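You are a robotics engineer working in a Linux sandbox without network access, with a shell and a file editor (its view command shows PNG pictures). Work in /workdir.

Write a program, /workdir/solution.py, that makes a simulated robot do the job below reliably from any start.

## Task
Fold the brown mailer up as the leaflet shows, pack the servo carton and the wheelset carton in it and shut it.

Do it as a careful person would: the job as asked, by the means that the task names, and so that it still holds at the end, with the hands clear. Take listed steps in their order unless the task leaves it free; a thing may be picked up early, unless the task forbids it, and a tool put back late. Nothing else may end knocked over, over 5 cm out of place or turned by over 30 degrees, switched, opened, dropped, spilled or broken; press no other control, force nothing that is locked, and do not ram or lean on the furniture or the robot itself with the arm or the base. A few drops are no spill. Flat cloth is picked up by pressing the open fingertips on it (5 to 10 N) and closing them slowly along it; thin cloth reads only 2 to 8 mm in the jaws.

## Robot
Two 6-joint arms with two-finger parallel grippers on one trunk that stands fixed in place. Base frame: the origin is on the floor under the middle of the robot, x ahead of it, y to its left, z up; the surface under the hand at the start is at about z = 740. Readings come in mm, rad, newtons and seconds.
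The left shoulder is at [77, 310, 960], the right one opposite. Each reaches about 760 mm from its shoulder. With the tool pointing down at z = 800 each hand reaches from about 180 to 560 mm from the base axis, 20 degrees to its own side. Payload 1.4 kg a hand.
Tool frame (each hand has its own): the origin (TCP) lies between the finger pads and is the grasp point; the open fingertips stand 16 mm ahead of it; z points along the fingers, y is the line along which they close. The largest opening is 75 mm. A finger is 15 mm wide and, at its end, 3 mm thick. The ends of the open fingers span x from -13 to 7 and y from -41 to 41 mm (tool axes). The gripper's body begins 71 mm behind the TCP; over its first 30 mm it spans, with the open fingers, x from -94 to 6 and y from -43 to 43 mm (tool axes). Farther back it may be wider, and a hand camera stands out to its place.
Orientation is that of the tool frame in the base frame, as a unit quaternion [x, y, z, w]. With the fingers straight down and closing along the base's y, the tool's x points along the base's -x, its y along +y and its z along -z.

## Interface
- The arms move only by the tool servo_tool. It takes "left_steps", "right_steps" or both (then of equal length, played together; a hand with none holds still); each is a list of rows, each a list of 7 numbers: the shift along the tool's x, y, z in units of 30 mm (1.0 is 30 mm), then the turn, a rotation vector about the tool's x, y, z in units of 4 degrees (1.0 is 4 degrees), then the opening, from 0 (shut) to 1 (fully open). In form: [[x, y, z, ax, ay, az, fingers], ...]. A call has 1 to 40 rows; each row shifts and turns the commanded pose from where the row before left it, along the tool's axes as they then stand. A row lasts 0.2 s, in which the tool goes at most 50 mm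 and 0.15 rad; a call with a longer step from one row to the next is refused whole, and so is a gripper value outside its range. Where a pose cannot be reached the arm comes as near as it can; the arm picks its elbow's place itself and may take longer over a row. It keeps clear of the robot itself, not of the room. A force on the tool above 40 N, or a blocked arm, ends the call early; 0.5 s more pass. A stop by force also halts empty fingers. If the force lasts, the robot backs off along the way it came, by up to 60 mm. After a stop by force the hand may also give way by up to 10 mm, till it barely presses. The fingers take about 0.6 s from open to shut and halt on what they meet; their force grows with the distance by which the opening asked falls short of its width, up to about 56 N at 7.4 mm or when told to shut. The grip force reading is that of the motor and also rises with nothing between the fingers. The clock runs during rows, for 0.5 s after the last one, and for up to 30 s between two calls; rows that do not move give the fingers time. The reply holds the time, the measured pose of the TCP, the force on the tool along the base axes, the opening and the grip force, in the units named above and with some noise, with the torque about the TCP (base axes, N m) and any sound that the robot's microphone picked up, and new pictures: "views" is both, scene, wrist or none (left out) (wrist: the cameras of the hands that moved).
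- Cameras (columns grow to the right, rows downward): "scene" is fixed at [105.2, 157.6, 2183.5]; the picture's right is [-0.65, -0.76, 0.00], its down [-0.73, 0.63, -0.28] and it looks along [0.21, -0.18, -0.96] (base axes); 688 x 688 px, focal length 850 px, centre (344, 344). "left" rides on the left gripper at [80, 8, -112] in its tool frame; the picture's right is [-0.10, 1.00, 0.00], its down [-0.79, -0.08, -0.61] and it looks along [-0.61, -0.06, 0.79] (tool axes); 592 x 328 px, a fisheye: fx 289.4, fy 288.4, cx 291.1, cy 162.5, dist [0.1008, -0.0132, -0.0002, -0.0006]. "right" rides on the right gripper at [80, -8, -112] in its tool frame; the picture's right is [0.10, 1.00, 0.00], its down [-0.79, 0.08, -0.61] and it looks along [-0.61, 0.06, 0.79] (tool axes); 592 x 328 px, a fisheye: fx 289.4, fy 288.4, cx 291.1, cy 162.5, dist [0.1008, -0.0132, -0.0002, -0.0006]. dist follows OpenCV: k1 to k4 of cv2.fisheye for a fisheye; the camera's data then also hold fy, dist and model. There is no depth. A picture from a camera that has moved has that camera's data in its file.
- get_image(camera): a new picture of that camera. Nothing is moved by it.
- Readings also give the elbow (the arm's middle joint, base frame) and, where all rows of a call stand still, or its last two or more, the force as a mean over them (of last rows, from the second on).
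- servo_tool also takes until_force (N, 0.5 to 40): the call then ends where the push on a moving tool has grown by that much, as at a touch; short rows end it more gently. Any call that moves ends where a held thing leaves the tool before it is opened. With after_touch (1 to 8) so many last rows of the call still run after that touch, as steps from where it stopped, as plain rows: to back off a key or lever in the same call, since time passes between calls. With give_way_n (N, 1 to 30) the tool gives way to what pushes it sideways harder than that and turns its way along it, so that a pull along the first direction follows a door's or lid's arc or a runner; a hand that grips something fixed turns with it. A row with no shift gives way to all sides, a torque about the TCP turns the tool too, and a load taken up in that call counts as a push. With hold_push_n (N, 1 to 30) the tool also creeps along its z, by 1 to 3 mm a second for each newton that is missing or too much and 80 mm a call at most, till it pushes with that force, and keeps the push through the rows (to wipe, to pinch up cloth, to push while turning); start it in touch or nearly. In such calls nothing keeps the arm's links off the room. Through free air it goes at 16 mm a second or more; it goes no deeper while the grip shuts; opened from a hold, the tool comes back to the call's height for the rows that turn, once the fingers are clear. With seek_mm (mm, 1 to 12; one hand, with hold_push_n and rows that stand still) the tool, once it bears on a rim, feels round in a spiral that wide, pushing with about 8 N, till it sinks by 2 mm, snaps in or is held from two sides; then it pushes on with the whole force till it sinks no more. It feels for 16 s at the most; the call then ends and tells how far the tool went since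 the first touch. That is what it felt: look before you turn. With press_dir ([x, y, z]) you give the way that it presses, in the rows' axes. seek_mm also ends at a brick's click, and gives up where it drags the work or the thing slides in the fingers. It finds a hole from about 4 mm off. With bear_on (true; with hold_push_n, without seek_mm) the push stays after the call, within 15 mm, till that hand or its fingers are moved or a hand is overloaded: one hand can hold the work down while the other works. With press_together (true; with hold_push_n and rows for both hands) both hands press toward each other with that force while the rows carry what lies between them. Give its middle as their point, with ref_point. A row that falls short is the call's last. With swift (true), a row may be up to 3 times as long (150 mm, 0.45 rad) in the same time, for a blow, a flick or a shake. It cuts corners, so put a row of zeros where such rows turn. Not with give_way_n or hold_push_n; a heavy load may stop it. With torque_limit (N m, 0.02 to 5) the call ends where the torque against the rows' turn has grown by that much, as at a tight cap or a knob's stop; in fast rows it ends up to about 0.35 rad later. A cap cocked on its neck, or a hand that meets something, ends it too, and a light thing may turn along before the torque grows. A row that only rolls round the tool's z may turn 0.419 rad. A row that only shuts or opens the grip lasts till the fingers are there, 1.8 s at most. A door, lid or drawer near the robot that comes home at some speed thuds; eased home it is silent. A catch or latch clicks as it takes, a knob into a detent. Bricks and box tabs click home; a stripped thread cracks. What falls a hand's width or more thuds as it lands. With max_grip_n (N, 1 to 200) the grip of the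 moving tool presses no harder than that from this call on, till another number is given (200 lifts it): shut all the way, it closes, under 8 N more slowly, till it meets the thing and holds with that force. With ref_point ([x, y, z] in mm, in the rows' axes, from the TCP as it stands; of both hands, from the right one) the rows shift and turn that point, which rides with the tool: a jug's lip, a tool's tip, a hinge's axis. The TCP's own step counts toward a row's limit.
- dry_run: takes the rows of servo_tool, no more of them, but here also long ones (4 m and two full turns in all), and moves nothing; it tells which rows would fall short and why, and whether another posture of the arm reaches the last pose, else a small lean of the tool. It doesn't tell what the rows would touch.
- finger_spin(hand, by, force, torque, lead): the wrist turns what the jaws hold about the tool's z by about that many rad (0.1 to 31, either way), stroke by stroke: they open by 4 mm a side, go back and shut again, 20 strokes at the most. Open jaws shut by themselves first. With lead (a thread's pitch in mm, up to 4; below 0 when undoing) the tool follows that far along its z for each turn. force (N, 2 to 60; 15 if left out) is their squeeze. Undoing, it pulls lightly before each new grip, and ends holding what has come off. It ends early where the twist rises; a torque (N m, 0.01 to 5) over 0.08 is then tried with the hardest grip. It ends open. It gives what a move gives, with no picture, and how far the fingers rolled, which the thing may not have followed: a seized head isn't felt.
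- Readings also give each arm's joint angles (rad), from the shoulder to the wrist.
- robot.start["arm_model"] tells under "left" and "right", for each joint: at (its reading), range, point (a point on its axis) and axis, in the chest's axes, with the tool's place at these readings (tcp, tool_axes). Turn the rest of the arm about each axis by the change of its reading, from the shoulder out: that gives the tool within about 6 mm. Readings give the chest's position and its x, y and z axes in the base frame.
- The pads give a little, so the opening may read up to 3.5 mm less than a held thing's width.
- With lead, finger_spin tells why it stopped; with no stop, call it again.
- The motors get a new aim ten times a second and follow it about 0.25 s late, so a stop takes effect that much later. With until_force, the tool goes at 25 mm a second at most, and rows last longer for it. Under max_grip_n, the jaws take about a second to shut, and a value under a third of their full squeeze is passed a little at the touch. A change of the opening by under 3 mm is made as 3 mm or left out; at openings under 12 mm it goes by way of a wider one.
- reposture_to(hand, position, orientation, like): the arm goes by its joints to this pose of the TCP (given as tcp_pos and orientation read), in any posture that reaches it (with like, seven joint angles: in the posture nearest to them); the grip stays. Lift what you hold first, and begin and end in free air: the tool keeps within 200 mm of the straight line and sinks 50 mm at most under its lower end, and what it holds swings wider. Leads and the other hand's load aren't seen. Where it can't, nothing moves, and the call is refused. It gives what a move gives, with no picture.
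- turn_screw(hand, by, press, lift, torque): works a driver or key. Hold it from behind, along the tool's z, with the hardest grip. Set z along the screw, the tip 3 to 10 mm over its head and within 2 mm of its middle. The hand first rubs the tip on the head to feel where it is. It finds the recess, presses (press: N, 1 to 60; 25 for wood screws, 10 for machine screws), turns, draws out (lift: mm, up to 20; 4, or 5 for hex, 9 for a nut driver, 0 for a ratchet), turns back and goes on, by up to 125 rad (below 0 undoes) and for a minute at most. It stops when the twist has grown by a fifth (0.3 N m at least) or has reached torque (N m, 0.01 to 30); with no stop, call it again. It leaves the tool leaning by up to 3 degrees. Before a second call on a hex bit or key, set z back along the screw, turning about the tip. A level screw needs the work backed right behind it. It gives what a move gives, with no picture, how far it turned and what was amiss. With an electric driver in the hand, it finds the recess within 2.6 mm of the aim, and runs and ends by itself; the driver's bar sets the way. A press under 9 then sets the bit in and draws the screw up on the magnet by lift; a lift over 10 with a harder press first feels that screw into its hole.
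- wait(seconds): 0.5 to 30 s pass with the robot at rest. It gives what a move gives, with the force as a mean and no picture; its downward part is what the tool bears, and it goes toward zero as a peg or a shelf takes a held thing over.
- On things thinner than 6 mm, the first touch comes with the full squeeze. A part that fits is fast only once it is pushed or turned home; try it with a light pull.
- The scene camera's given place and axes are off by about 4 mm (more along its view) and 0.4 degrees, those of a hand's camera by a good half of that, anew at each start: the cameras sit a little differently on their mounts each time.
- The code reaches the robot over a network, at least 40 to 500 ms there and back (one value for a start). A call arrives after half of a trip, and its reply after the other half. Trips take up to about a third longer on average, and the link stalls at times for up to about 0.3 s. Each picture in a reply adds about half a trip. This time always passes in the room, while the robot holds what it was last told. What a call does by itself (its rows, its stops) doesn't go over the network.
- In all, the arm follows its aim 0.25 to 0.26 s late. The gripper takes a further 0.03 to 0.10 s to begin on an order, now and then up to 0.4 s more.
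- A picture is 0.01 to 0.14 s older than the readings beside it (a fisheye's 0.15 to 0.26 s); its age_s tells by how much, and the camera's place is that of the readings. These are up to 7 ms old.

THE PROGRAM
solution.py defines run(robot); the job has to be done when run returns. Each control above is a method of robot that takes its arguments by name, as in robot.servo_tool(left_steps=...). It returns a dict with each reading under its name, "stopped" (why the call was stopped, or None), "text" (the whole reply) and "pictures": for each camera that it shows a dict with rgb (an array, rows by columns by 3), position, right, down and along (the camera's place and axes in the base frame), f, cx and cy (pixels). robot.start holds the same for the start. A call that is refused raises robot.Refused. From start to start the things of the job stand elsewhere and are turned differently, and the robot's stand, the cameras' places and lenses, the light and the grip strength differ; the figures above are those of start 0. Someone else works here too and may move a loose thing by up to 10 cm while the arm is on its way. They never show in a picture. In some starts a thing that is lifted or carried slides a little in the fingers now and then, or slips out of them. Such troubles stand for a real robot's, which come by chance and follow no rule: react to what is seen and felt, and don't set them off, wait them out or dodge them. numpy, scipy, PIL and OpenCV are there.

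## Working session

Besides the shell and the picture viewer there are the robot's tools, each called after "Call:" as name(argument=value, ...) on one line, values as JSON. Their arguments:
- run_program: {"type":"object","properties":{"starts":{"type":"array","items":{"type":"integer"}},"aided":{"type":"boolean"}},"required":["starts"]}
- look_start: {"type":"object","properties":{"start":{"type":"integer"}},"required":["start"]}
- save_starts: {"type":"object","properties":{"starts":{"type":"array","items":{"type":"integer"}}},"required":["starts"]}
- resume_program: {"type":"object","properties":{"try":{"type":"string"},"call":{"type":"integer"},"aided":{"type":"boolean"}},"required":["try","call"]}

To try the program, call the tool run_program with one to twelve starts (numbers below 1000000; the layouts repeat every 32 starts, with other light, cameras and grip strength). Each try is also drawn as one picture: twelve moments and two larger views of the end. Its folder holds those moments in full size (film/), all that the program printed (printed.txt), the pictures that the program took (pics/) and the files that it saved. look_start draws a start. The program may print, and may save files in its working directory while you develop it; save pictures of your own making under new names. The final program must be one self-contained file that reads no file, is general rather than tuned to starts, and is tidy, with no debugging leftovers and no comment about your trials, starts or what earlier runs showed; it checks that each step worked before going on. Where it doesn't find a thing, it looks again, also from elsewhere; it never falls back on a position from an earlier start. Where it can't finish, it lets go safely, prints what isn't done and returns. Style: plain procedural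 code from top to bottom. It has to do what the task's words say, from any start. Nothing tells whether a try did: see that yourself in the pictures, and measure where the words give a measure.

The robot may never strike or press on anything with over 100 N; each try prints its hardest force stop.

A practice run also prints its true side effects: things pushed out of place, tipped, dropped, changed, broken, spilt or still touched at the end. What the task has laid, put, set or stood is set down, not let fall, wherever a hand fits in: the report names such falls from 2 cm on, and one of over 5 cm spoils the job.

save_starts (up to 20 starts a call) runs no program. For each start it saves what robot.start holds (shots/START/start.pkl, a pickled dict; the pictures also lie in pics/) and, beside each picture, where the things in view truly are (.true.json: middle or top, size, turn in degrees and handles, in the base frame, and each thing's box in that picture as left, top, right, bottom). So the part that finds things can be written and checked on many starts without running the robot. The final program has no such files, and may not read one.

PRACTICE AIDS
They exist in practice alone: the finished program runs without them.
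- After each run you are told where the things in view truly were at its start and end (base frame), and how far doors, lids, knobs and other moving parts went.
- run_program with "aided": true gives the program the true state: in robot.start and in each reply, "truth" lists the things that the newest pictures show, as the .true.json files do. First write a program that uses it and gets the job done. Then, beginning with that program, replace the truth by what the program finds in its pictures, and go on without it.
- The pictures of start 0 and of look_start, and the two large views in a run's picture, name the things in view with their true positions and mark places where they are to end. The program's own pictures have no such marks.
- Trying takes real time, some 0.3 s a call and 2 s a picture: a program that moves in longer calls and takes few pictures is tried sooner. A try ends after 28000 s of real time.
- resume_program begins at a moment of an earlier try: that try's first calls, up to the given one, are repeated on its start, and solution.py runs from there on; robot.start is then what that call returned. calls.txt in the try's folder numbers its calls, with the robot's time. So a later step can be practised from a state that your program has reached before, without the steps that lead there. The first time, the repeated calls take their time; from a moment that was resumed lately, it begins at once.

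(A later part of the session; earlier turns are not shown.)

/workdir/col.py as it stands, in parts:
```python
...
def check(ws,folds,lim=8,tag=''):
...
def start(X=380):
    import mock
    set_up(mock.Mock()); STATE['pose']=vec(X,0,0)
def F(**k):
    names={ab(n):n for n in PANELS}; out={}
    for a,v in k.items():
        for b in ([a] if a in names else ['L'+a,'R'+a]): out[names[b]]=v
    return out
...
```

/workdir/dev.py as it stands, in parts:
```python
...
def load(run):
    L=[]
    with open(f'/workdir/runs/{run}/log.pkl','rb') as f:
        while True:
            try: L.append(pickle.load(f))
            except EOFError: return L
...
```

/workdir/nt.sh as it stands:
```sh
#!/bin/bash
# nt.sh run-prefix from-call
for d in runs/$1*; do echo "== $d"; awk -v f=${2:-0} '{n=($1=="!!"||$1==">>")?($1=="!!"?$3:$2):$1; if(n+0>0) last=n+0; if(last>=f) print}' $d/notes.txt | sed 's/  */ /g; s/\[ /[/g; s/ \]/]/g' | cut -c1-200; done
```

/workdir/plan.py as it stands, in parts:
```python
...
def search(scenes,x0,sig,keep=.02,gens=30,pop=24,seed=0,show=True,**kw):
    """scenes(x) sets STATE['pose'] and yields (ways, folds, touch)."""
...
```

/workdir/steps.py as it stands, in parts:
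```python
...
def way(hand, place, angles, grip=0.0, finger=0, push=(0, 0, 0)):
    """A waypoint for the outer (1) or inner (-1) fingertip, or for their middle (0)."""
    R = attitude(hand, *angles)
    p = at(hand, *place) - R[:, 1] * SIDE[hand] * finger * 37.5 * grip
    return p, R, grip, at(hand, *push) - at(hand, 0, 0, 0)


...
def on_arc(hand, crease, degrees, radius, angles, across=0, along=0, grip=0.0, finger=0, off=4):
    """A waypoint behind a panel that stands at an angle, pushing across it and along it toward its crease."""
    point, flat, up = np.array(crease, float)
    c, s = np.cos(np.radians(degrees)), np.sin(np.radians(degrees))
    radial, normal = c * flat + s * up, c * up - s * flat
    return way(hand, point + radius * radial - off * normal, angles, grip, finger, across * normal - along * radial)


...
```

```bash
cd /workdir; ./nt.sh 026 20 | grep -v -E "down|short" | cut -c1-170
```

```text
== runs/026_start10
24 84 dragged [410. -58. 60.] 
32 94 dragged [421. -51. 76.] 
37 104 hold l [81.6 -23.8 -3.1] F [0.6 0.6 15.3] f [0.3 0.3 -12.5]
38 104 held [421. -51. 76.] 
41 109 edge r [-125.9 22.1 -3.2] F [-8.3 -3.6 9.9] f [9.6 0.3 -7.] [421. -51. 76.] 
42 112 peel 28 polar 28 166 r [-92. 32.1 74.4] F [-12.7 -6. 2.4] f [6.6 -0.8 -1.2] [426. -43. 77.] BW=23.0 FW=9.7 ROW=2.1
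43 113 peel 43 polar 46 151 r [-51.2 31.8 104.2] F [-7.5 -6.6 -0.9] f [3.9 -0.5 -1.8] [425. -48. 77.] BW=4.2 LOW=0.8 ROW=0.9 MISS 4.8
44 115 off r [-128. 25.7 84.8] F [4.1 6.9 0.6] f [0.5 -0.1 0.5] [425. -47. 77.] BW=5.2 ROW=0.9 MISS 1.3
45 115 peeled [425. -47. 77.] BW=5.2 ROW=0.9
47 120 under r [-111. 22.8 1.4] F [-1.2 1.8 1.] f [1.2 0.8 0.5] [425. -47. 77.] BW=5.6 ROW=1.0
49 124 free l [9.7 -25.4 49.9] F [1.6 6.1 1.] f [0.4 -0.2 1.4] [425. -47. 77.] BW=6.2 LOW=0.9 ROW=1.0
52 128 hold l [0.5 -22.9 -2.1] F [-0.5 -0.6 14.8] f [0.9 0.2 -12.1]
53 130 push 55 polar 45 50 r [-89.4 23.8 37.4] F [-4.7 4.7 -3.8] f [4.6 0.5 2.2] [425. -48. 77.] BW=6.5 FW=52.0 LOW=0.7 ROW=0.7
54 132 push 100 polar 98 48 r [-47.2 25.4 49.5] F [-3.1 -1.2 -3.] f [3.4 -0.1 -1.2] [425. -48. 77.] BW=6.5 FW=101.1 LOW=0.7 ROW=0.7
55 134 push 146 polar 139 49 r [-16.9 28.1 33.8] F [-7.4 -5.4 7.] f [4.8 -0.2 -7.3] [425. -48. 77.] BW=6.5 FW=137.7 LFE=-5.1 RFE=-5.1
57 145 folded r [-100. 26.4 79.5] F [0.8 1.1 -3.5] f [-0. 0.2 0.6] [425. -48. 77.] BW=6.5 FW=82.0 LFE=-0.8 RFE=-0.8
58 145 end [425. -48. 77.] BW=6.5 FW=82.0 LFE=-0.8 RFE=-0.8
== runs/026_start15
24 81 dragged [425. 27. -45.] 
32 92 dragged [425. 40. -70.] 
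39 100 dragged [421. 52. -79.] 
44 108 hold r [82.3 -22.8 -0.7] F [-0.4 1.6 15.9] f [0.2 0.2 -13.]
45 108 held [421. 52. -79.] 
48 114 edge l [-116.6 22. -3.4] F [-10.3 -5.1 8.4] f [7.5 0.6 -3.4] [421. 52. -79.] 
49 116 peel 28 polar 27 164 l [-91.8 29.1 71.6] F [-11.2 -5.6 1.2] f [6.3 -0.7 1.9] [426. 44. -81.] BW=22.2 FW=9.2 LOW=2.2 ROW=2.1
50 117 peel 43 polar 42 166 l [-68.7 28.5 107.2] F [-14.3 -6.1 3.] f [6.5 -0.5 -0.2] [427. 37. -81.] BW=36.4 FW=9.2 LOW=2.3 lid=0.3 ROW=2.1 MISS 3.5
51 119 off l [-126.5 23.9 84.2] F [4.7 5.8 -0.7] f [0.2 0.2 0.8] [425. 47. -81.] BW=6.6 LOW=1.2
52 119 peeled [425. 47. -81.] BW=6.6 LOW=1.2
54 123 under l [-107.8 22.7 2.8] F [-0.7 6.2 -3.4] f [-0.2 0.2 0.] [425. 47. -81.] BW=6.6 LOW=1.2
56 126 free r [12.5 -26.4 51.4] F [0.6 -0.7 1.4] f [-0.4 0.1 0.1] [425. 47. -81.] BW=7.5 LOW=1.1 ROW=1.1
59 130 hold r [1.3 -21.2 -0.2] F [2.9 4. 16.9] f [0.7 0. -12.4]
60 132 push 55 polar 46 50 l [-88.3 23.2 37.6] F [-4.5 7.2 -4.1] f [4. 0.5 2.5] [426. 48. -81.] BW=7.9 FW=51.8 LOW=0.8 ROW=0.8
61 134 push 100 polar 100 50 l [-45.7 22.1 50.5] F [-2.9 -1.3 -2.5] f [2. -0.2 -0.1] [426. 48. -81.] BW=7.9 FW=102.1 LOW=0.8 ROW=0.8
62 135 push 146 polar 140 49 l [-16.4 23.2 33.] F [-7.7 -5.4 6.7] f [3.4 -0.2 -5.5] [426. 48. -81.] BW=7.9 FW=138.0 LFE=-5.5 RFE=-5.5
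64 146 folded l [-101.3 26. 79.] F [1. -0.2 -3.4] f [0.2 -0.4 -0.2] [426. 48. -81.] BW=7.9 FW=82.1 LFE=-0.7 RFE=-0.7
65 146 end [426. 48. -81.] BW=7.9 FW=82.1 LFE=-0.7 RFE=-0.7
== runs/026_start2
24 79 dragged [399. 47. -63.] 
31 88 dragged [410. 50. -72.] 
38 96 dragged [416. 51. -81.] 
43 105 hold r [83.6 -22.7 -2.9] F [1. 1.6 15.3] f [-0.1 0.3 -13.5]
44 105 held [416. 51. -81.] 
47 111 edge l [-119.1 23.1 -3.6] F [-9.9 -5.9 9.1] f [8.2 0.4 -5.2] [416. 51. -81.] 
48 113 peel 28 polar 27 167 l [-95.2 31.1 71.4] F [-11.6 -5.9 2.2] f [6.7 -0.9 0.5] [420. 44. -83.] BW=22.1 FW=9.4 LOW=2.0
49 114 peel 43 polar 41 168 l [-72.3 31.5 106.3] F [-12.7 -5.4 3.5] f [7.2 -0.8 0.3] [421. 37. -83.] BW=35.7 FW=9.4 LOW=2.0 lid=0.3 ROW=1.9 MISS 3.7
50 116 off l [-126.6 22.9 83.4] F [4. 5.9 -0.7] f [0.2 0.3 1.6] [420. 47. -83.] BW=6.3 LOW=1.2 lid=0.3
51 116 peeled [420. 47. -83.] BW=6.3 LOW=1.2 lid=0.3
53 121 under l [-109.3 22.9 0.6] F [-1.3 4.1 -3.] f [0.5 0.1 -0.2] [420. 47. -83.] BW=6.4 LOW=1.2 lid=0.3 ROW=1.1
55 124 free r [10.8 -25.5 51.] F [2.7 5.3 1.1] f [0.1 -0. 0.6] [420. 47. -83.] BW=7.3 LOW=1.1 lid=0.3 ROW=1.1
58 129 hold r [1.6 -22.8 -2.1] F [1.3 0.9 15.6] f [0.9 0.2 -12.1]
59 130 push 55 polar 44 48 l [-88.4 23.5 34.9] F [-3.4 4.8 -6.7] f [3.6 0.1 2.7] [420. 48. -83.] BW=7.5 FW=51.9 LOW=0.8 ROW=0.8
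60 132 push 100 polar 100 48 l [-46. 23. 48.9] F [-3.3 -0.1 -3.2] f [2.5 -0.1 -0.5] [420. 48. -83.] BW=7.5 FW=103.5 LOW=0.8 ROW=0.8
61 134 push 146 polar 139 47 l [-18.2 26. 32.7] F [-7.4 -6.4 5.8] f [4.4 -0.1 -6.] [420. 48. -83.] BW=7.5 FW=138.1 LFE=-5.7 RFE=-5.7
63 144 folded l [-100.5 27. 77.6] F [0.1 -0.9 -2.2] f [-0.1 -0.5 0.2] [420. 48. -83.] BW=7.5 FW=82.2 LFE=-0.7 RFE=-0.7
64 144 end [420. 48. -83.] BW=7.5 FW=82.2 LFE=-0.7 RFE=-0.7
```

```bash
cd /workdir; cat > t.py <<'E'
from plan import *
start()
for pose in ((420,50,-80),(410,50,-74),(430,50,-86)):
  STATE['pose']=vec(*pose)
  H=way('left',(-20,187,2),(0,35,0),.85,0,(0,0,-14))
  check({'left':H,'right':way('right',(0,-26,3),(35,5,90))},F(FW=82,BW=7),8,'both')
  for th,r,A in ((3,195,(55,0,90)),(35,192,(60,0,90)),(70,185,(60,5,90)),(100,170,(50,10,90)),(120,160,(42,15,90)),(146,150,(35,15,90))):
    w=on_arc('right',((54,-30,1.5),(1,0,0),(0,0,1)),th,r,A,2)
    check({'left':H,'right':w},F(FW=82,BW=max(th-5,12),lid=8),8,str(th))
E
python3 t.py
```

```text
both l[14, 75, 38, 51, 58, -62] outer-tip:LIW0,T-3 inner-tip:LOW0,LWT0,LIW5,T-3 inner:LFE1 | r[31, 62, 69, 29, 60, 27] outer-tip:base0,T1 inner-tip:base0,T2 | gap21 tool/tool
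3 l[14, 75, 38, 51, 58, -62] outer-tip:LIW0,T-3 inner-tip:LOW0,LWT0,LIW5,T-3 inner:LFE1 | r[-3, 84, 35, 79, 37, -22] outer-tip:T6 inner-tip:T8 | gap256 tool/tool
35 l[14, 75, 38, 51, 58, -62] outer-tip:LIW0,T-3 inner-tip:LOW0,LWT0,LIW5,T-3 inner:LFE1 | r[0, 71, 41, 85, 32, -20] outer-tip:TF3 outer:TF6 inner-tip:TF1 inner:TF0 | gap211 tool/tip
70 l[14, 75, 38, 51, 58, -62] outer-tip:LIW0,T-3 inner-tip:LOW0,LWT0,LIW5,T-3 inner:LFE1 | r[10, 48, 70, 53, 30, 9] outer-tip:TF3 inner-tip:TF1 | gap149 tool/tip
100 l[14, 75, 38, 51, 58, -62] outer-tip:LIW0,T-3 inner-tip:LOW0,LWT0,LIW5,T-3 inner:LFE1 | r[24, 40, 79, 32, 46, 30] outer-tip:lid1,TF1 inner-tip:lid1,TF0 | gap108 tool/tip
120 l[14, 75, 38, 51, 58, -62] outer-tip:LIW0,T-3 inner-tip:LOW0,LWT0,LIW5,T-3 inner:LFE1,LLW0 body:LLW7 | r[32, 41, 80, 25, 60, 37] outer-tip:lid0 inner-tip:lid0,TF7 | gap65 l4/tool
146 l[14, 75, 38, 51, 58, -62] outer-tip:LIW0,T-3 inner-tip:LOW0,LWT0,LIW5,T-3 inner:LFE1,LLW0 body:LLW7 | r[39, 51, 72, 25, 69, 40] outer-tip:lid0 inner-tip:lid0 | gap35 l4/tool
both l[13, 64, 60, 37, 60, -56] outer-tip:LIW0,T-3 inner-tip:LOW0,LWT0,LIW5,T-3 inner:LFE1 | r[31, 64, 66, 34, 58, 22] outer-tip:base0,T1 inner-tip:base0,T2 | gap21 tool/tool
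3 l[13, 64, 60, 37, 60, -56] outer-tip:LIW0,T-3 inner-tip:LOW0,LWT0,LIW5,T-3 inner:LFE1 | r[-2, 91, 19, 86, 38, -23] MISS5 outer-tip:T6 inner-tip:T8 | gap259 tool/tool
35 l[13, 64, 60, 37, 60, -56] outer-tip:LIW0,T-3 inner-tip:LOW0,LWT0,LIW5,T-3 inner:LFE1 | r[1, 73, 35, 86, 33, -20] MISS6 outer-tip:TF3 outer:TF6 inner-tip:TF1 inner:TF0 | gap211 tool/tip
70 l[13, 64, 60, 37, 60, -56] outer-tip:LIW0,T-3 inner-tip:LOW0,LWT0,LIW5,T-3 inner:LFE1 | r[11, 56, 53, 69, 30, -1] outer-tip:TF3 inner-tip:TF1 | gap149 tool/tip
100 l[13, 64, 60, 37, 60, -56] outer-tip:LIW0,T-3 inner-tip:LOW0,LWT0,LIW5,T-3 inner:LFE1 | r[24, 44, 72, 40, 44, 23] outer-tip:lid1,TF1 inner-tip:lid1,TF0 | gap108 tool/tip
120 l[13, 64, 60, 37, 60, -56] outer-tip:LIW0,T-3 inner-tip:LOW0,LWT0,LIW5,T-3 inner:LFE1,LLW0 body:LLW7 | r[33, 42, 78, 29, 57, 32] outer-tip:lid0 inner-tip:lid0,TF7 | gap67 l4/tool
146 l[13, 64, 60, 37, 60, -56] outer-tip:LIW0,T-3 inner-tip:LOW0,LWT0,LIW5,T-3 inner:LFE1,LLW0 body:LLW7 | r[40, 51, 72, 27, 66, 35] outer-tip:lid0 inner-tip:lid0 | gap34 l4/tool
both l[15, 80, 27, 58, 57, -66] MISS14 outer-tip:LIW0,T-3 inner-tip:LOW0,LWT0,LIW5,T-3 inner:LFE1 | r[30, 61, 73, 25, 62, 33] outer-tip:base0,T1 inner-tip:base0,T2 | gap10 tip/tool
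3 l[15, 80, 27, 58, 57, -66] MISS14 outer-tip:LIW0,T-3 inner-tip:LOW0,LWT0,LIW5,T-3 inner:LFE1 | r[-5, 71, 62, 60, 36, -16] outer-tip:T6 inner-tip:T8 | gap261 tool/tip
35 l[15, 80, 27, 58, 57, -66] MISS14 outer-tip:LIW0,T-3 inner-tip:LOW0,LWT0,LIW5,T-3 inner:LFE1 | r[-2, 59, 65, 67, 31, -12] outer-tip:TF3 outer:TF6 inner-tip:TF1 inner:TF0 | gap208 tool/tip
70 l[15, 80, 27, 58, 57, -66] MISS14 outer-tip:LIW0,T-3 inner-tip:LOW0,LWT0,LIW5,T-3 inner:LFE1 | r[9, 41, 82, 38, 32, 19] outer-tip:TF3 inner-tip:TF1 | gap143 tool/tip
100 l[15, 80, 27, 58, 57, -66] MISS14 outer-tip:LIW0,T-3 inner-tip:LOW0,LWT0,LIW5,T-3 inner:LFE1 | r[23, 37, 84, 25, 49, 37] outer-tip:lid1,TF1 inner-tip:lid1,TF0 | gap96 tool/tip
120 l[15, 80, 27, 58, 57, -66] MISS14 outer-tip:LIW0,T-3 inner-tip:LOW0,LWT0,LIW5,T-3 inner:LFE1,LLW0 body:LLW7 | r[32, 40, 82, 21, 63, 43] outer-tip:lid0 inner-tip:lid0,TF7 | gap61 l4/tool
146 l[15, 80, 27, 58, 57, -66] MISS14 outer-tip:LIW0,T-3 inner-tip:LOW0,LWT0,LIW5,T-3 inner:LFE1,LLW0 body:LLW7 arm:TF16 | r[38, 51, 71, 24, 72, 44] outer-tip:lid0 inner-tip:lid0 | gap25 l4/tool
```

```bash
cd /workdir; cat > t.py <<'E'
from plan import *
import sys
start()
def scenes(x):
  for d in (vec(-8,8,5),vec(8,-8,-5)):
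    STATE['pose']=vec(max(x[0],385),x[1],x[2])+d; v=min(x[3],50); g=.75
    H=way('left',(max(x[4],-28),191,2),(0,x[5],x[6]),g,0,(0,0,-14))
    yield {'left':way('left',(-135,26,4),(max(x[7],48),x[8],x[9])),'right':way('right',(80,-26,3),(25,5,90))},F(),{'left':'T FW','right':'BW T'}
    yield {'left':H,'right':way('right',(0,-26,3),(35,5,90))},F(FW=82,BW=7),{'left':'T LOW LIW LWT','right':'base T'}
    for th,r,A in ((2,235,(max(x[10],48),x[11],x[12])),(35,192,(max(x[10],48),x[11],x[12])),(143,150,x[13:16])):
        w=on_arc('right',((54,-v,1.5),(1,0,0),(0,0,1)),th,r,A,2)
        yield {'left':H,'right':w},F(FW=82,BW=max(th-5,7),lid=7*(th>10)),{'left':'T LOW LIW LWT','right':'lid TF! T'}
search(scenes,[395,50,-76,40,-20,35,0,55,0,-90,55,0,90,35,15,90],[10,25,8,10,6,6,8,5,10,15,5,10,15,8,10,15],seed=int(sys.argv[1]),gens=25,pop=20)
E
time (python3 t.py 0 | cut -c1-260 > /tmp/a.txt & python3 t.py 1 | head -1; wait); cat /tmp/a.txt
```

```text
best 2.8 [382, 30, -73, 33, -15, 34, 8, 55, 6, -89, 48, 9, 67, 27, 26, 103]
best 2.1 [386, 42, -71, 28, -20, 37, 11, 53, 3, -102, 51, 11, 72, 39, 7, 88]
0 l[-6, 39, 155, -50, 48, 46] outer-tip:T2 inner-tip:T4 | r[28, 60, 68, 44, 66, 6] outer-tip:BW0,T2 inner-tip:BW0,T2 | gap198 tip/tip
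0 l[10, 55, 79, 30, 56, -62] outer-tip:LIW0,T-3 inner-tip:LWT2,LIW0,T-3 | r[34, 62, 69, 36, 57, 15] outer-tip:base0,T1 inner-tip:base0,T2 | gap19 tool/tool
0 l[10, 55, 79, 30, 56, -62] outer-tip:LIW0,T-3 inner-tip:LWT2,LIW0,T-3 | r[-5, 67, 66, 43, 38, -5] outer-tip:T3 inner-tip:T5 | gap312 tool/tip
0 l[10, 55, 79, 30, 56, -62] outer-tip:LIW0,T-3 inner-tip:LWT2,LIW0,T-3 | r[3, 46, 83, 38, 39, 8] outer-tip:TF0 outer:TF0 inner-tip:TF0 inner:TF0 | gap224 tool/tip
0 l[10, 55, 79, 30, 56, -62] outer-tip:LIW0,T-3 inner-tip:LWT2,LIW0,T-3 | r[40, 52, 69, 38, 56, 27] outer-tip:lid0 inner-tip:lid0 | gap36 tool/tip
0 l[-4, 40, 138, -29, 44, 37] outer-tip:T2 inner-tip:T4 | r[24, 55, 79, 36, 67, 14] outer-tip:BW0,T2 inner-tip:BW0,T2 | gap198 tip/tip
0 l[14, 69, 50, 48, 55, -69] outer-tip:LIW0,T-3 inner-tip:LWT2,LIW0,T-3 | r[31, 58, 78, 27, 58, 23] outer-tip:base0,T1 inner-tip:base0,T2 | gap19 tool/tool
0 l[14, 69, 50, 48, 55, -69] outer-tip:LIW0,T-3 inner-tip:LWT2,LIW0,T-3 | r[-11, 56, 90, 25, 39, 2] outer-tip:T3 inner-tip:T5 | gap312 tool/tip
0 l[14, 69, 50, 48, 55, -69] outer-tip:LIW0,T-3 inner-tip:LWT2,LIW0,T-3 | r[-2, 36, 101, 23, 41, 17] outer-tip:TF0 outer:TF0 inner-tip:TF0 inner:TF0 | gap224 tool/tip
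0 l[14, 69, 50, 48, 55, -69] outer-tip:LIW0,T-3 inner-tip:LWT2,LIW0,T-3 | r[37, 49, 75, 30, 59, 34] outer-tip:lid0 inner-tip:lid0 | gap36 tool/tip
real	0m40.684s
user	1m20.561s
sys	0m0.164s
```

```bash
cd /workdir; cat > t.py <<'E'
from plan import *
import sys
start()
def straddle(hand,outer,inner,lean):
    d=vec(*outer)-inner; tilt=np.degrees(np.arctan2(-d[1],d[0])); g=np.linalg.norm(d)/75
    return way(hand,(0,*outer),(tilt,lean,0),g,1)
def scenes(x):
    STATE['pose']=vec(max(x[0],385),0,0)
    H=way('right',(x[1],x[2],2),(0,x[3],x[4]),.8,0,(0,0,-14))
    base=dict(FW=82,BW=84,lid=5,FE=75,BE=75)
    fin=dict(FW=88,BW=88,lid=5,FE=90,BE=90,ROW=90,RWT=90,RIW=90)
    if sys.argv[2]=='ear':
      for th in (0,60,120):
        yield {'right':H,'left':on_arc('left',((-56,85,22),(0,1,0),(1,0,0)),th,38,x[5:8],2)},F(FW=82,BW=84,lid=5,LFE=th,RFE=75,RBE=75),{'left':'LFE!','right':'base T'}
        yield {'right':H,'left':on_arc('left',((56,85,22),(0,1,0),(-1,0,0)),th,38,x[8:11],2)},F(FW=82,BW=84,lid=5,LFE=70,LBE=th,RFE=75,RBE=75),{'left':'LBE!','right':'base T'}
    else:
      for o,i,a in (((91,52),(86,122),4),((91,52),(52,100),25),((91,56),(38,66),47),((91,36),(48,36),68),((91,18),(76,18),88)):
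        yield {'right':H,'left':straddle('left',o,i,x[5] if a>30 else x[6])},F(**fin,LOW=90,LWT=a,LIW=a),{'left':'LOW! LIW! LWT! LFE LBE','right':'base T'}
if sys.argv[2]=='ear': search(scenes,[400,0,35,35,90,50,0,-15,55,0,15],[15,8,10,6,20,8,12,15,6,10,12],seed=int(sys.argv[1]),gens=20,pop=20)
else: search(scenes,[400,0,15,35,90,30,15],[15,8,10,6,20,6,10],seed=int(sys.argv[1]),gens=20,pop=20)
E
time (python3 t.py 0 ear | cut -c1-260 > /tmp/a.txt & python3 t.py 1 flap| cut -c1-300; wait); cat /tmp/a.txt
```

```text
best 79.6 [398, -44, -2, 39, 92, 35, 26]
33 r[37, 37, 117, 1, 59, -48] outer-tip:base0,T-3 inner-tip:T-3 body:FW0 | l[5, 51, 141, -86, 30, 74] MISS5 outer-tip:LFE1,LOW0 inner-tip:LIW0 | gap56 tip/tip
7 r[37, 37, 117, 1, 59, -48] outer-tip:base0,T-3 inner-tip:T-3 body:FW0 | l[16, 25, 139, -31, 57, 44] outer-tip:LFE2,LOW0 inner-tip:LIW0 | gap16 tip/tip
7 r[37, 37, 117, 1, 59, -48] outer-tip:base0,T-3 inner-tip:T-3 body:FW0 | l[37, 21, 127, -2, 103, 36] outer-tip:LFE4,LOW1,LWT4 outer:LOW3,LWT4 inner-tip:LIW0 | gap5 tip/tip
10 r[37, 37, 117, 1, 59, -48] outer-tip:base0,T-3 inner-tip:T-3 body:FW0 | l[41, 27, 121, 3, 112, 35] outer-tip:LFE4,LBE5,LOW1 outer:LFE4,LOW1,LWT2 inner-tip:LIW0 | gap6 tool/tool
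17 r[37, 37, 117, 1, 59, -48] outer-tip:base0,T-3 inner-tip:T-3 body:FW0 | l[39, 29, 125, -2, 111, 33] outer-tip:LFE4,LBE4,LOW1 outer:LFE4,LBE4,LOW1,LWT3 inner-tip:LIW0 inner:LWT5,LIW1 | gap-0 tool/tool
best 13.3 [394, -50, 17, 27, 86, 50, 7, -12, 59, -18, -35]
0 r[40, 35, 115, 10, 71, -42] outer-tip:base0,T-2 inner-tip:T-2 | l[7, 31, 146, -26, 47, 34] outer-tip:LFE0 outer:LFE4 inner-tip:LFE0 inner:LFE1 | gap103 tool/tool
0 r[40, 35, 115, 10, 71, -42] outer-tip:base0,T-2 inner-tip:T-2 | l[1, 52, 109, -6, 33, 40] outer-tip:LBE0 outer:LBE3 inner-tip:LBE0 inner:LBE1 | gap131 tip/tip
0 r[40, 35, 115, 10, 71, -42] outer-tip:base0,T-2 inner-tip:T-2 | l[9, 34, 137, -23, 48, 37] outer-tip:LFE1 inner-tip:LFE0 | gap98 tip/tip
0 r[40, 35, 115, 10, 71, -42] outer-tip:base0,T-2 inner-tip:T-2 | l[4, 48, 120, -17, 34, 44] outer-tip:LBE0 inner-tip:LBE0 | gap105 tip/tip
0 r[40, 35, 115, 10, 71, -42] outer-tip:base0,T-2 inner-tip:T-2 | l[16, 36, 135, -27, 52, 44] outer-tip:LFE0 inner-tip:LFE0 inner:LFE4 | gap64 tool/tool
0 r[40, 35, 115, 10, 71, -42] outer-tip:base0,T-2 inner-tip:T-2 | l[10, 48, 122, -26, 37, 53] outer-tip:LBE2 inner-tip:LBE1 | gap79 tip/tip
real	0m18.505s
user	0m33.768s
sys	0m0.174s
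```

```bash
cd /workdir; cat > t2.py <<'E'
from plan import *
start(400)
for u,o,l,t,g in ((0,35,35,90,.8),(-8,35,35,90,.8),(-8,20,35,75,.7),(-8,20,35,60,.7),(-8,15,35,45,.7),(0,20,30,30,.7),(10,20,30,0,.7)):
    H=way('right',(u,o,2),(0,l,t),g,0,(0,0,-14))
    check({'right':H},F(FW=82,BW=84,lid=5,FE=75,BE=75),12,str((u,o,l,t,g)))
    check({'right':H},F(FW=88,BW=88,lid=5,FE=90,BE=90,ROW=90,RWT=90,RIW=90),12,'     ')
E
python3 t2.py | cut -c1-250
```

```text
(0, 35, 35, 90, 0.8) r[30, 40, 109, 12, 60, -55] outer-tip:base0,T-3 outer:base9,BW4,lid4,RBE0,RLW4 inner-tip:base0,T-3 inner:base9,FW6,RFE0 body:RFE4,RBE4 arm:lid18,TF-7,RLW19
      r[30, 40, 109, 12, 60, -55] outer-tip:base0,T-3 outer:base9,BW0,lid0,RBE0,ROW0,RWT0,RIW0,RLW0 inner-tip:base0,T-3 inner:base9,FW0,RFE0,ROW0,RWT0,RIW0 body:FW10,BW11,lid4,TF5,RFE6,RBE6,ROW3,RWT2,RIW8,RLW5 arm:lid7,TF-12,RLW10
(-8, 35, 35, 90, 0.8) r[31, 39, 111, 11, 60, -54] outer-tip:base0,T-3 outer:base9,BW12,RBE0 inner-tip:base0,FW11,T-3 inner:base9,FW0,RFE0 body:FW10,RFE4,RBE4 arm:TF1
      r[31, 39, 111, 11, 60, -54] outer-tip:base0,T-3 outer:base9,BW8,lid5,RBE0,ROW0,RWT0,RIW0,RLW7 inner-tip:base0,FW10,T-3 inner:base9,FW0,RFE0,ROW0,RWT0,RIW0 body:FW6,lid11,TF12,RFE6,RBE6,ROW3,RWT2,RIW8 arm:lid14,TF-12,RLW16
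(-8, 20, 35, 75, 0.7) r[34, 37, 115, 0, 68, -35] outer-tip:base0,T-3 outer:base9,lid11,RBE7 inner-tip:base0,FW11,T-3 inner:base9,FW0 body:FW4
      r[34, 37, 115, 0, 68, -35] outer-tip:base0,T-3 outer:base9,lid3,RBE1,ROW0,RWT0,RIW0 inner-tip:base0,FW11,T-3 inner:base9,FW0 body:FW4,lid8,RBE9,ROW3,RWT2,RIW3 arm:TF10
(-8, 20, 35, 60, 0.7) r[37, 35, 120, -8, 77, -20] outer-tip:base0,T-3 outer:base9,lid9,RBE9 inner-tip:base0,FW11,T-3 inner:base9,FW0 body:FW4
      r[37, 35, 120, -8, 77, -20] outer-tip:base0,T-3 outer:base9,lid1,RFE9,RBE0,ROW0,RWT0,RIW0 inner-tip:base0,FW10,T-3 inner:base9,FW0 body:FW3,lid5,ROW3,RWT2,RIW3
(-8, 15, 35, 45, 0.7) r[40, 35, 121, -11, 87, -4] outer-tip:base0,T-3 outer:base9,lid10,RFE12 inner-tip:base0,T-3 inner:base9,FW0 body:FW4
      r[40, 35, 121, -11, 87, -4] outer-tip:base0,T-3 outer:base9,lid2,RFE3,RBE11,ROW0,RWT0,RIW0 inner-tip:base0,T-3 inner:base9,FW0 body:FW3,lid7,RFE11,ROW3,RWT2,RIW3
(0, 20, 30, 30, 0.7) r[41, 37, 114, 0, 95, 9] outer-tip:base0,T-2 outer:base11,lid0,RFE11 inner-tip:base0,T-2 inner:base11,FW2 body:FW8,lid3
      r[41, 37, 114, 0, 95, 9] outer-tip:base0,T-2 outer:base11,lid0,RFE3,ROW0,RWT0,RIW0 inner-tip:base0,T-2 inner:base11,FW0 body:FW8,lid0,ROW8,RWT6,RIW8
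(10, 20, 30, 0, 0.7) r[43, 41, 105, 11, 110, 39] outer-tip:base0,T-2 outer:base11,lid8,RLW11 inner-tip:base0,T-2 inner:base11,lid8 body:lid11
      r[43, 41, 105, 11, 110, 39] outer-tip:base0,T-2 outer:base11,lid1,RWT10,RIW9,RLW6 inner-tip:base0,T-2 inner:base11,lid1 body:lid2,RLW11
```

```bash
cd /workdir; cat fing.py; python3 -c "
import numpy as np; np.set_printoptions(precision=0,suppress=True,linewidth=200); Z=np.load('spheres.npy'); print(Z[Z[:,0]==0])"; python3 sheet.py 026_start15 54 62 slr 2 54,62
```

```text
import dev,pickle
from core import *
L=dev.load('005_start10'); ARM.update(pickle.load(open('runs/005_start10/arm.pkl','rb')))
out=[]
for n,(name,kw,r) in enumerate(L):
    if 21<n<29 and 'right' in r.get('pictures',{}):
        r=dev.unpack(r);pic=r['pictures']['right']
        cam=true_camera('right',joints('right',r)); p,R=true_pose('left',joints('left',r)); p=p-R@TIP
        S=5
        a,z=np.meshgrid(np.arange(-100,30,1/S) if not out else np.arange(-65,65,1/S),np.arange(-90,30,1/S))
        P=np.stack([a,a*0+(3),z],-1) if not out else np.stack([a*0,a,z],-1)
        uv=project(pic,cam,P@R.T+p).astype('f4')
        im=cv2.remap(pic['rgb'][...,::-1].copy(),uv[...,0],uv[...,1],cv2.INTER_CUBIC); im=np.uint8(255*(im/255.)**.6)
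        for k in range(0,130,10):
            im[:,int(k*S+(25 if out else 0))%650]=(0,0,255) if k==(60 if out else 100) else (0,200,200)
        for k in range(0,120,10): im[k*S]=(0,0,255) if k==90 else (0,200,200)
        out.append(im); print(n,R.T@(cam[0]-p))
cv2.imwrite('v/b.png',np.hstack(out))
[[   0.    1.   -2.   12.    8.    6.]
 [   0.    1.   -3.   10.  -20.    3.]
 [   0.    1.   -2.   11.  -52.    3.]
 [   0.    1.  -38.   15.  -44.    5.]
 [   0.    1.  -82.   10.  -49.    5.]
 [   0.   -1.   -3.   -8.   14.    4.]
 [   0.   -1.  -14.   -6.  -21.    4.]
 [   0.   -1.   -6.   -7.  -48.    4.]
 [   0.   -1.  -37.   -2.  -42.    3.]
 [   0.   -1.  -75.   -7.  -53.    3.]
 [   0.    0.  -81.  -23. -116.    5.]
 [   0.    0.  -99.  -49.  -59.    5.]
 [   0.    0.  -43.  -39. -117.    4.]
 [   0.    0.  -54.  -62.  -69.    3.]
 [   0.    0.   -2.  -31. -115.    3.]
 [   0.    0.   -9.  -64.  -69.    3.]
 [   0.    0.  -92.    6. -114.    3.]
 [   0.    0.  -97.   -4.  -78.    3.]
 [   0.    0.  -48.    1. -111.    4.]
 [   0.    0.  -47.    1.  -85.    4.]
 [   0.    0.   -7.   -6. -110.    4.]
 [   0.    0.   -5.    7.  -81.    4.]
 [   0.    0.  -90.   43. -113.    3.]
 [   0.    0.  -90.   43.  -71.    6.]
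 [   0.    0.  -39.   37. -110.    5.]
 [   0.    0.  -52.   40.  -81.    3.]
 [   0.    0.   -5.   40. -112.    7.]
 [   0.    0.   -5.   36.  -83.    7.]
 [   0.    0.  -78.   -4. -136.    7.]
 [   0.    0.  -37.   -2. -137.   13.]
 [   0.    0.    1.    5. -136.    5.]
 [   0.    0.   52.   -3. -144.    3.]
 [   0.    0.   98.    5. -140.    3.]
 [   0.    0.   91.  -11. -113.    3.]
 [   0.    0.  101.   27.  -96.    6.]]
```

View /workdir/runs/026_start15/film.png

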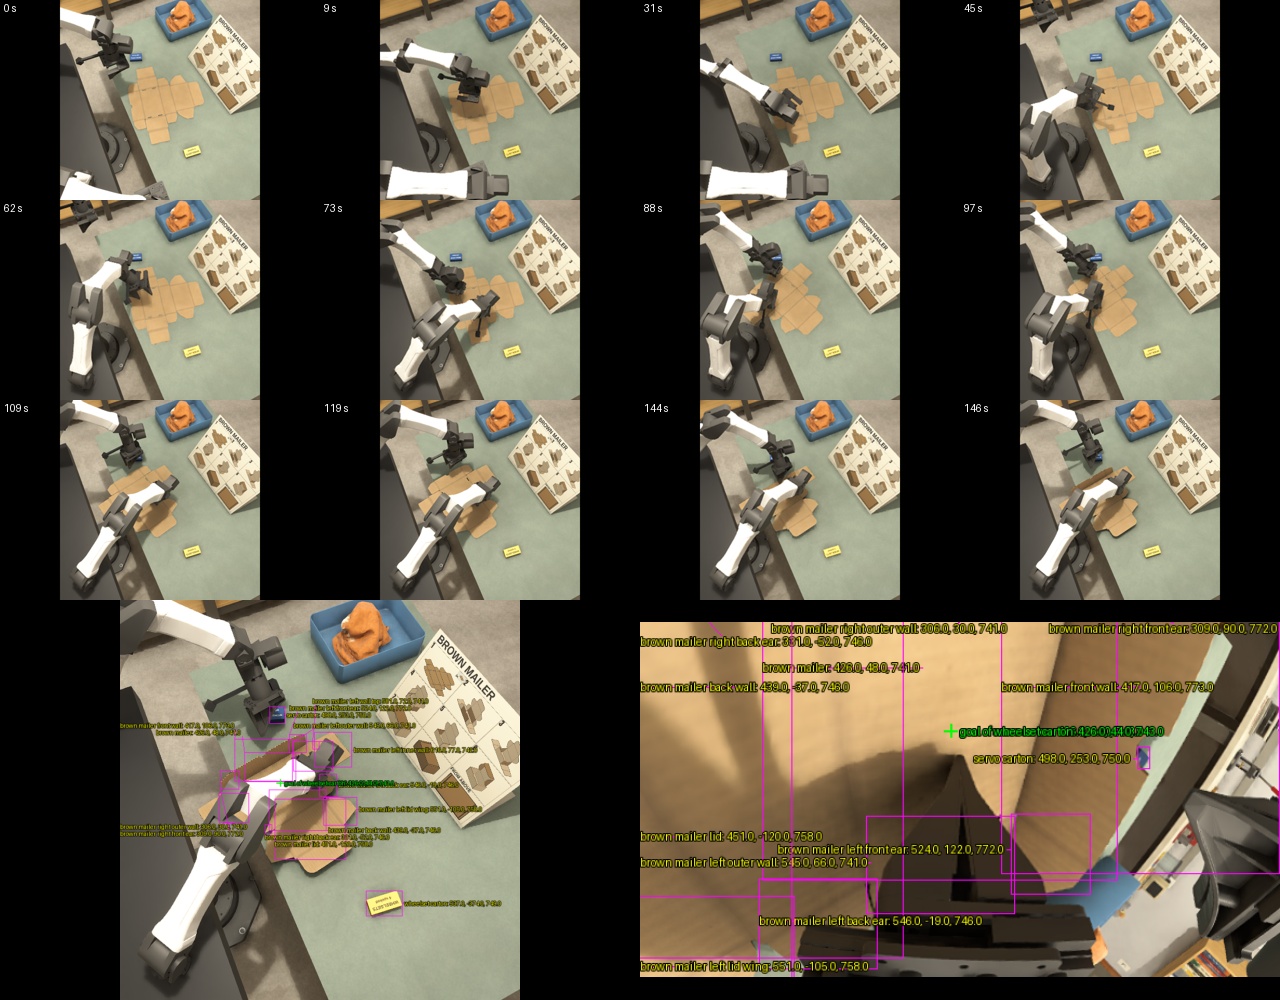

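```bash
cd /workdir; cat > t.py <<'E'
from plan import *
import sys
start()
def straddle(hand,outer,inner,lean):
    d=vec(*outer)-inner; tilt=np.degrees(np.arctan2(-d[1],d[0])); g=np.linalg.norm(d)/75
    return way(hand,(0,*outer),(tilt,lean,0),g,1)
def scenes(x):
    STATE['pose']=vec(max(x[0],385),0,0)
    H=way('right',(-60,np.clip(x[1],0,25 if sys.argv[2]=='ear' else 52),46),(-8,x[2],90),0.04,0,(0,0,-8))
    fin=dict(FW=82,BW=88,lid=5,FE=90,BE=90,ROW=90,RWT=90,RIW=90)
    if sys.argv[2]=='ear':
      for th in (0,60,120):
        yield {'right':H,'left':on_arc('left',((-56,85,22),(0,1,0),(1,0,0)),th,38,x[5:8],2,off=6)},F(FW=82,BW=84,lid=5,LFE=th,RFE=75,RBE=75),{'left':'LFE!','right':'FW!'}
        yield {'right':H,'left':on_arc('left',((56,85,22),(0,1,0),(-1,0,0)),th,38,x[8:11],2,off=6)},F(FW=82,BW=84,lid=5,LFE=70,LBE=th,RFE=75,RBE=75),{'left':'LBE!','right':'FW!'}
    else:
      for o,i,a,k in (((93,52),(86,122),4,3),((93,52),(52,100),25,3),((93,56),(38,66),47,4),((93,36),(48,36),68,4),((93,18),(76,18),88,4)):
        yield {'right':H,'left':straddle('left',o,i,x[k])},F(**fin,LOW=90,LWT=a,LIW=a),{'left':'LOW! LIW! LWT! LFE! LBE!','right':'FW!'}
if sys.argv[2]=='ear': search(scenes,[410,20,33,0,0,50,0,-15,55,0,10],[15,8,6,1,1,8,12,15,6,10,12],seed=int(sys.argv[1]),gens=20,pop=20)
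else: search(scenes,[410,45,33,15,30],[15,8,6,10,6],seed=int(sys.argv[1]),gens=20,pop=20)
E
time (python3 t.py 0 ear | cut -c1-260 > /tmp/a.txt & python3 t.py 1 flap| cut -c1-300; wait); cat /tmp/a.txt
```

```text
best 18.5 [409, 35, 32, 24, 35]
18 r[38, 22, 125, 6, 70, -50] outer-tip:FW0 outer:FW0 inner-tip:FW0 inner:FW0 | l[5, 53, 137, -86, 29, 75] MISS2 outer-tip:LFE4,LOW0 inner-tip:LIW0 | gap98 tip/tool
0 r[38, 22, 125, 6, 70, -50] outer-tip:FW0 outer:FW0 inner-tip:FW0 inner:FW0 | l[15, 26, 134, -24, 56, 41] outer-tip:LFE5,LOW1 inner-tip:LIW0 | gap81 tip/tip
0 r[38, 22, 125, 6, 70, -50] outer-tip:FW0 outer:FW0 inner-tip:FW0 inner:FW0 | l[36, 22, 124, -1, 103, 35] outer-tip:LOW3 outer:LOW5 inner-tip:LIW0 | gap18 tool/tip
0 r[38, 22, 125, 6, 70, -50] outer-tip:FW0 outer:FW0 inner-tip:FW0 inner:FW0 | l[39, 29, 119, 4, 111, 34] outer-tip:LOW3 outer:LOW3,LWT4 inner-tip:LIW0 | gap17 l4/l5
0 r[38, 22, 125, 6, 70, -50] outer-tip:FW0 outer:FW0 inner-tip:FW0 inner:FW0 | l[38, 30, 123, -2, 110, 32] outer-tip:LOW3 outer:LOW3,LWT5 inner-tip:LIW0 inner:LWT5,LIW1 | gap36 l4/l5
best 1.4 [414, 24, 31, -1, 0, 48, 11, -16, 67, 3, 1]
0 r[39, 24, 122, 7, 71, -49] outer-tip:FW0 outer:FW0 inner-tip:FW0 inner:FW0 | l[9, 30, 148, -34, 54, 42] outer-tip:LFE0 outer:LFE4 inner-tip:LFE0 inner:LFE0 | gap122 tool/tip
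0 r[39, 24, 122, 7, 71, -49] outer-tip:FW0 outer:FW0 inner-tip:FW0 inner:FW0 | l[1, 64, 82, 26, 23, 7] outer-tip:LBE0 outer:LBE4 inner-tip:LBE1 inner:LBE3 | gap178 tip/tip
0 r[39, 24, 122, 7, 71, -49] outer-tip:FW0 outer:FW0 inner-tip:FW0 inner:FW0 | l[10, 33, 139, -29, 55, 43] outer-tip:LFE4 inner-tip:LFE2 | gap110 tool/tip
0 r[39, 24, 122, 7, 71, -49] outer-tip:FW0 outer:FW0 inner-tip:FW0 inner:FW0 | l[3, 58, 97, 13, 24, 12] outer-tip:LBE0 inner-tip:LBE0 | gap147 tip/tip
0 r[39, 24, 122, 7, 71, -49] outer-tip:FW0 outer:FW0 inner-tip:FW0 inner:FW0 | l[17, 35, 136, -31, 59, 49] outer-tip:LFE0 outer:LFE6 inner-tip:LFE0 inner:LFE4 | gap76 tool/tip
0 r[39, 24, 122, 7, 71, -49] outer-tip:FW0 outer:FW0 inner-tip:FW0 inner:FW0 | l[8, 56, 102, -1, 25, 24] outer-tip:LBE3 inner-tip:LBE2 | gap112 tip/tip
real	0m19.641s
user	0m35.966s
sys	0m0.188s
```

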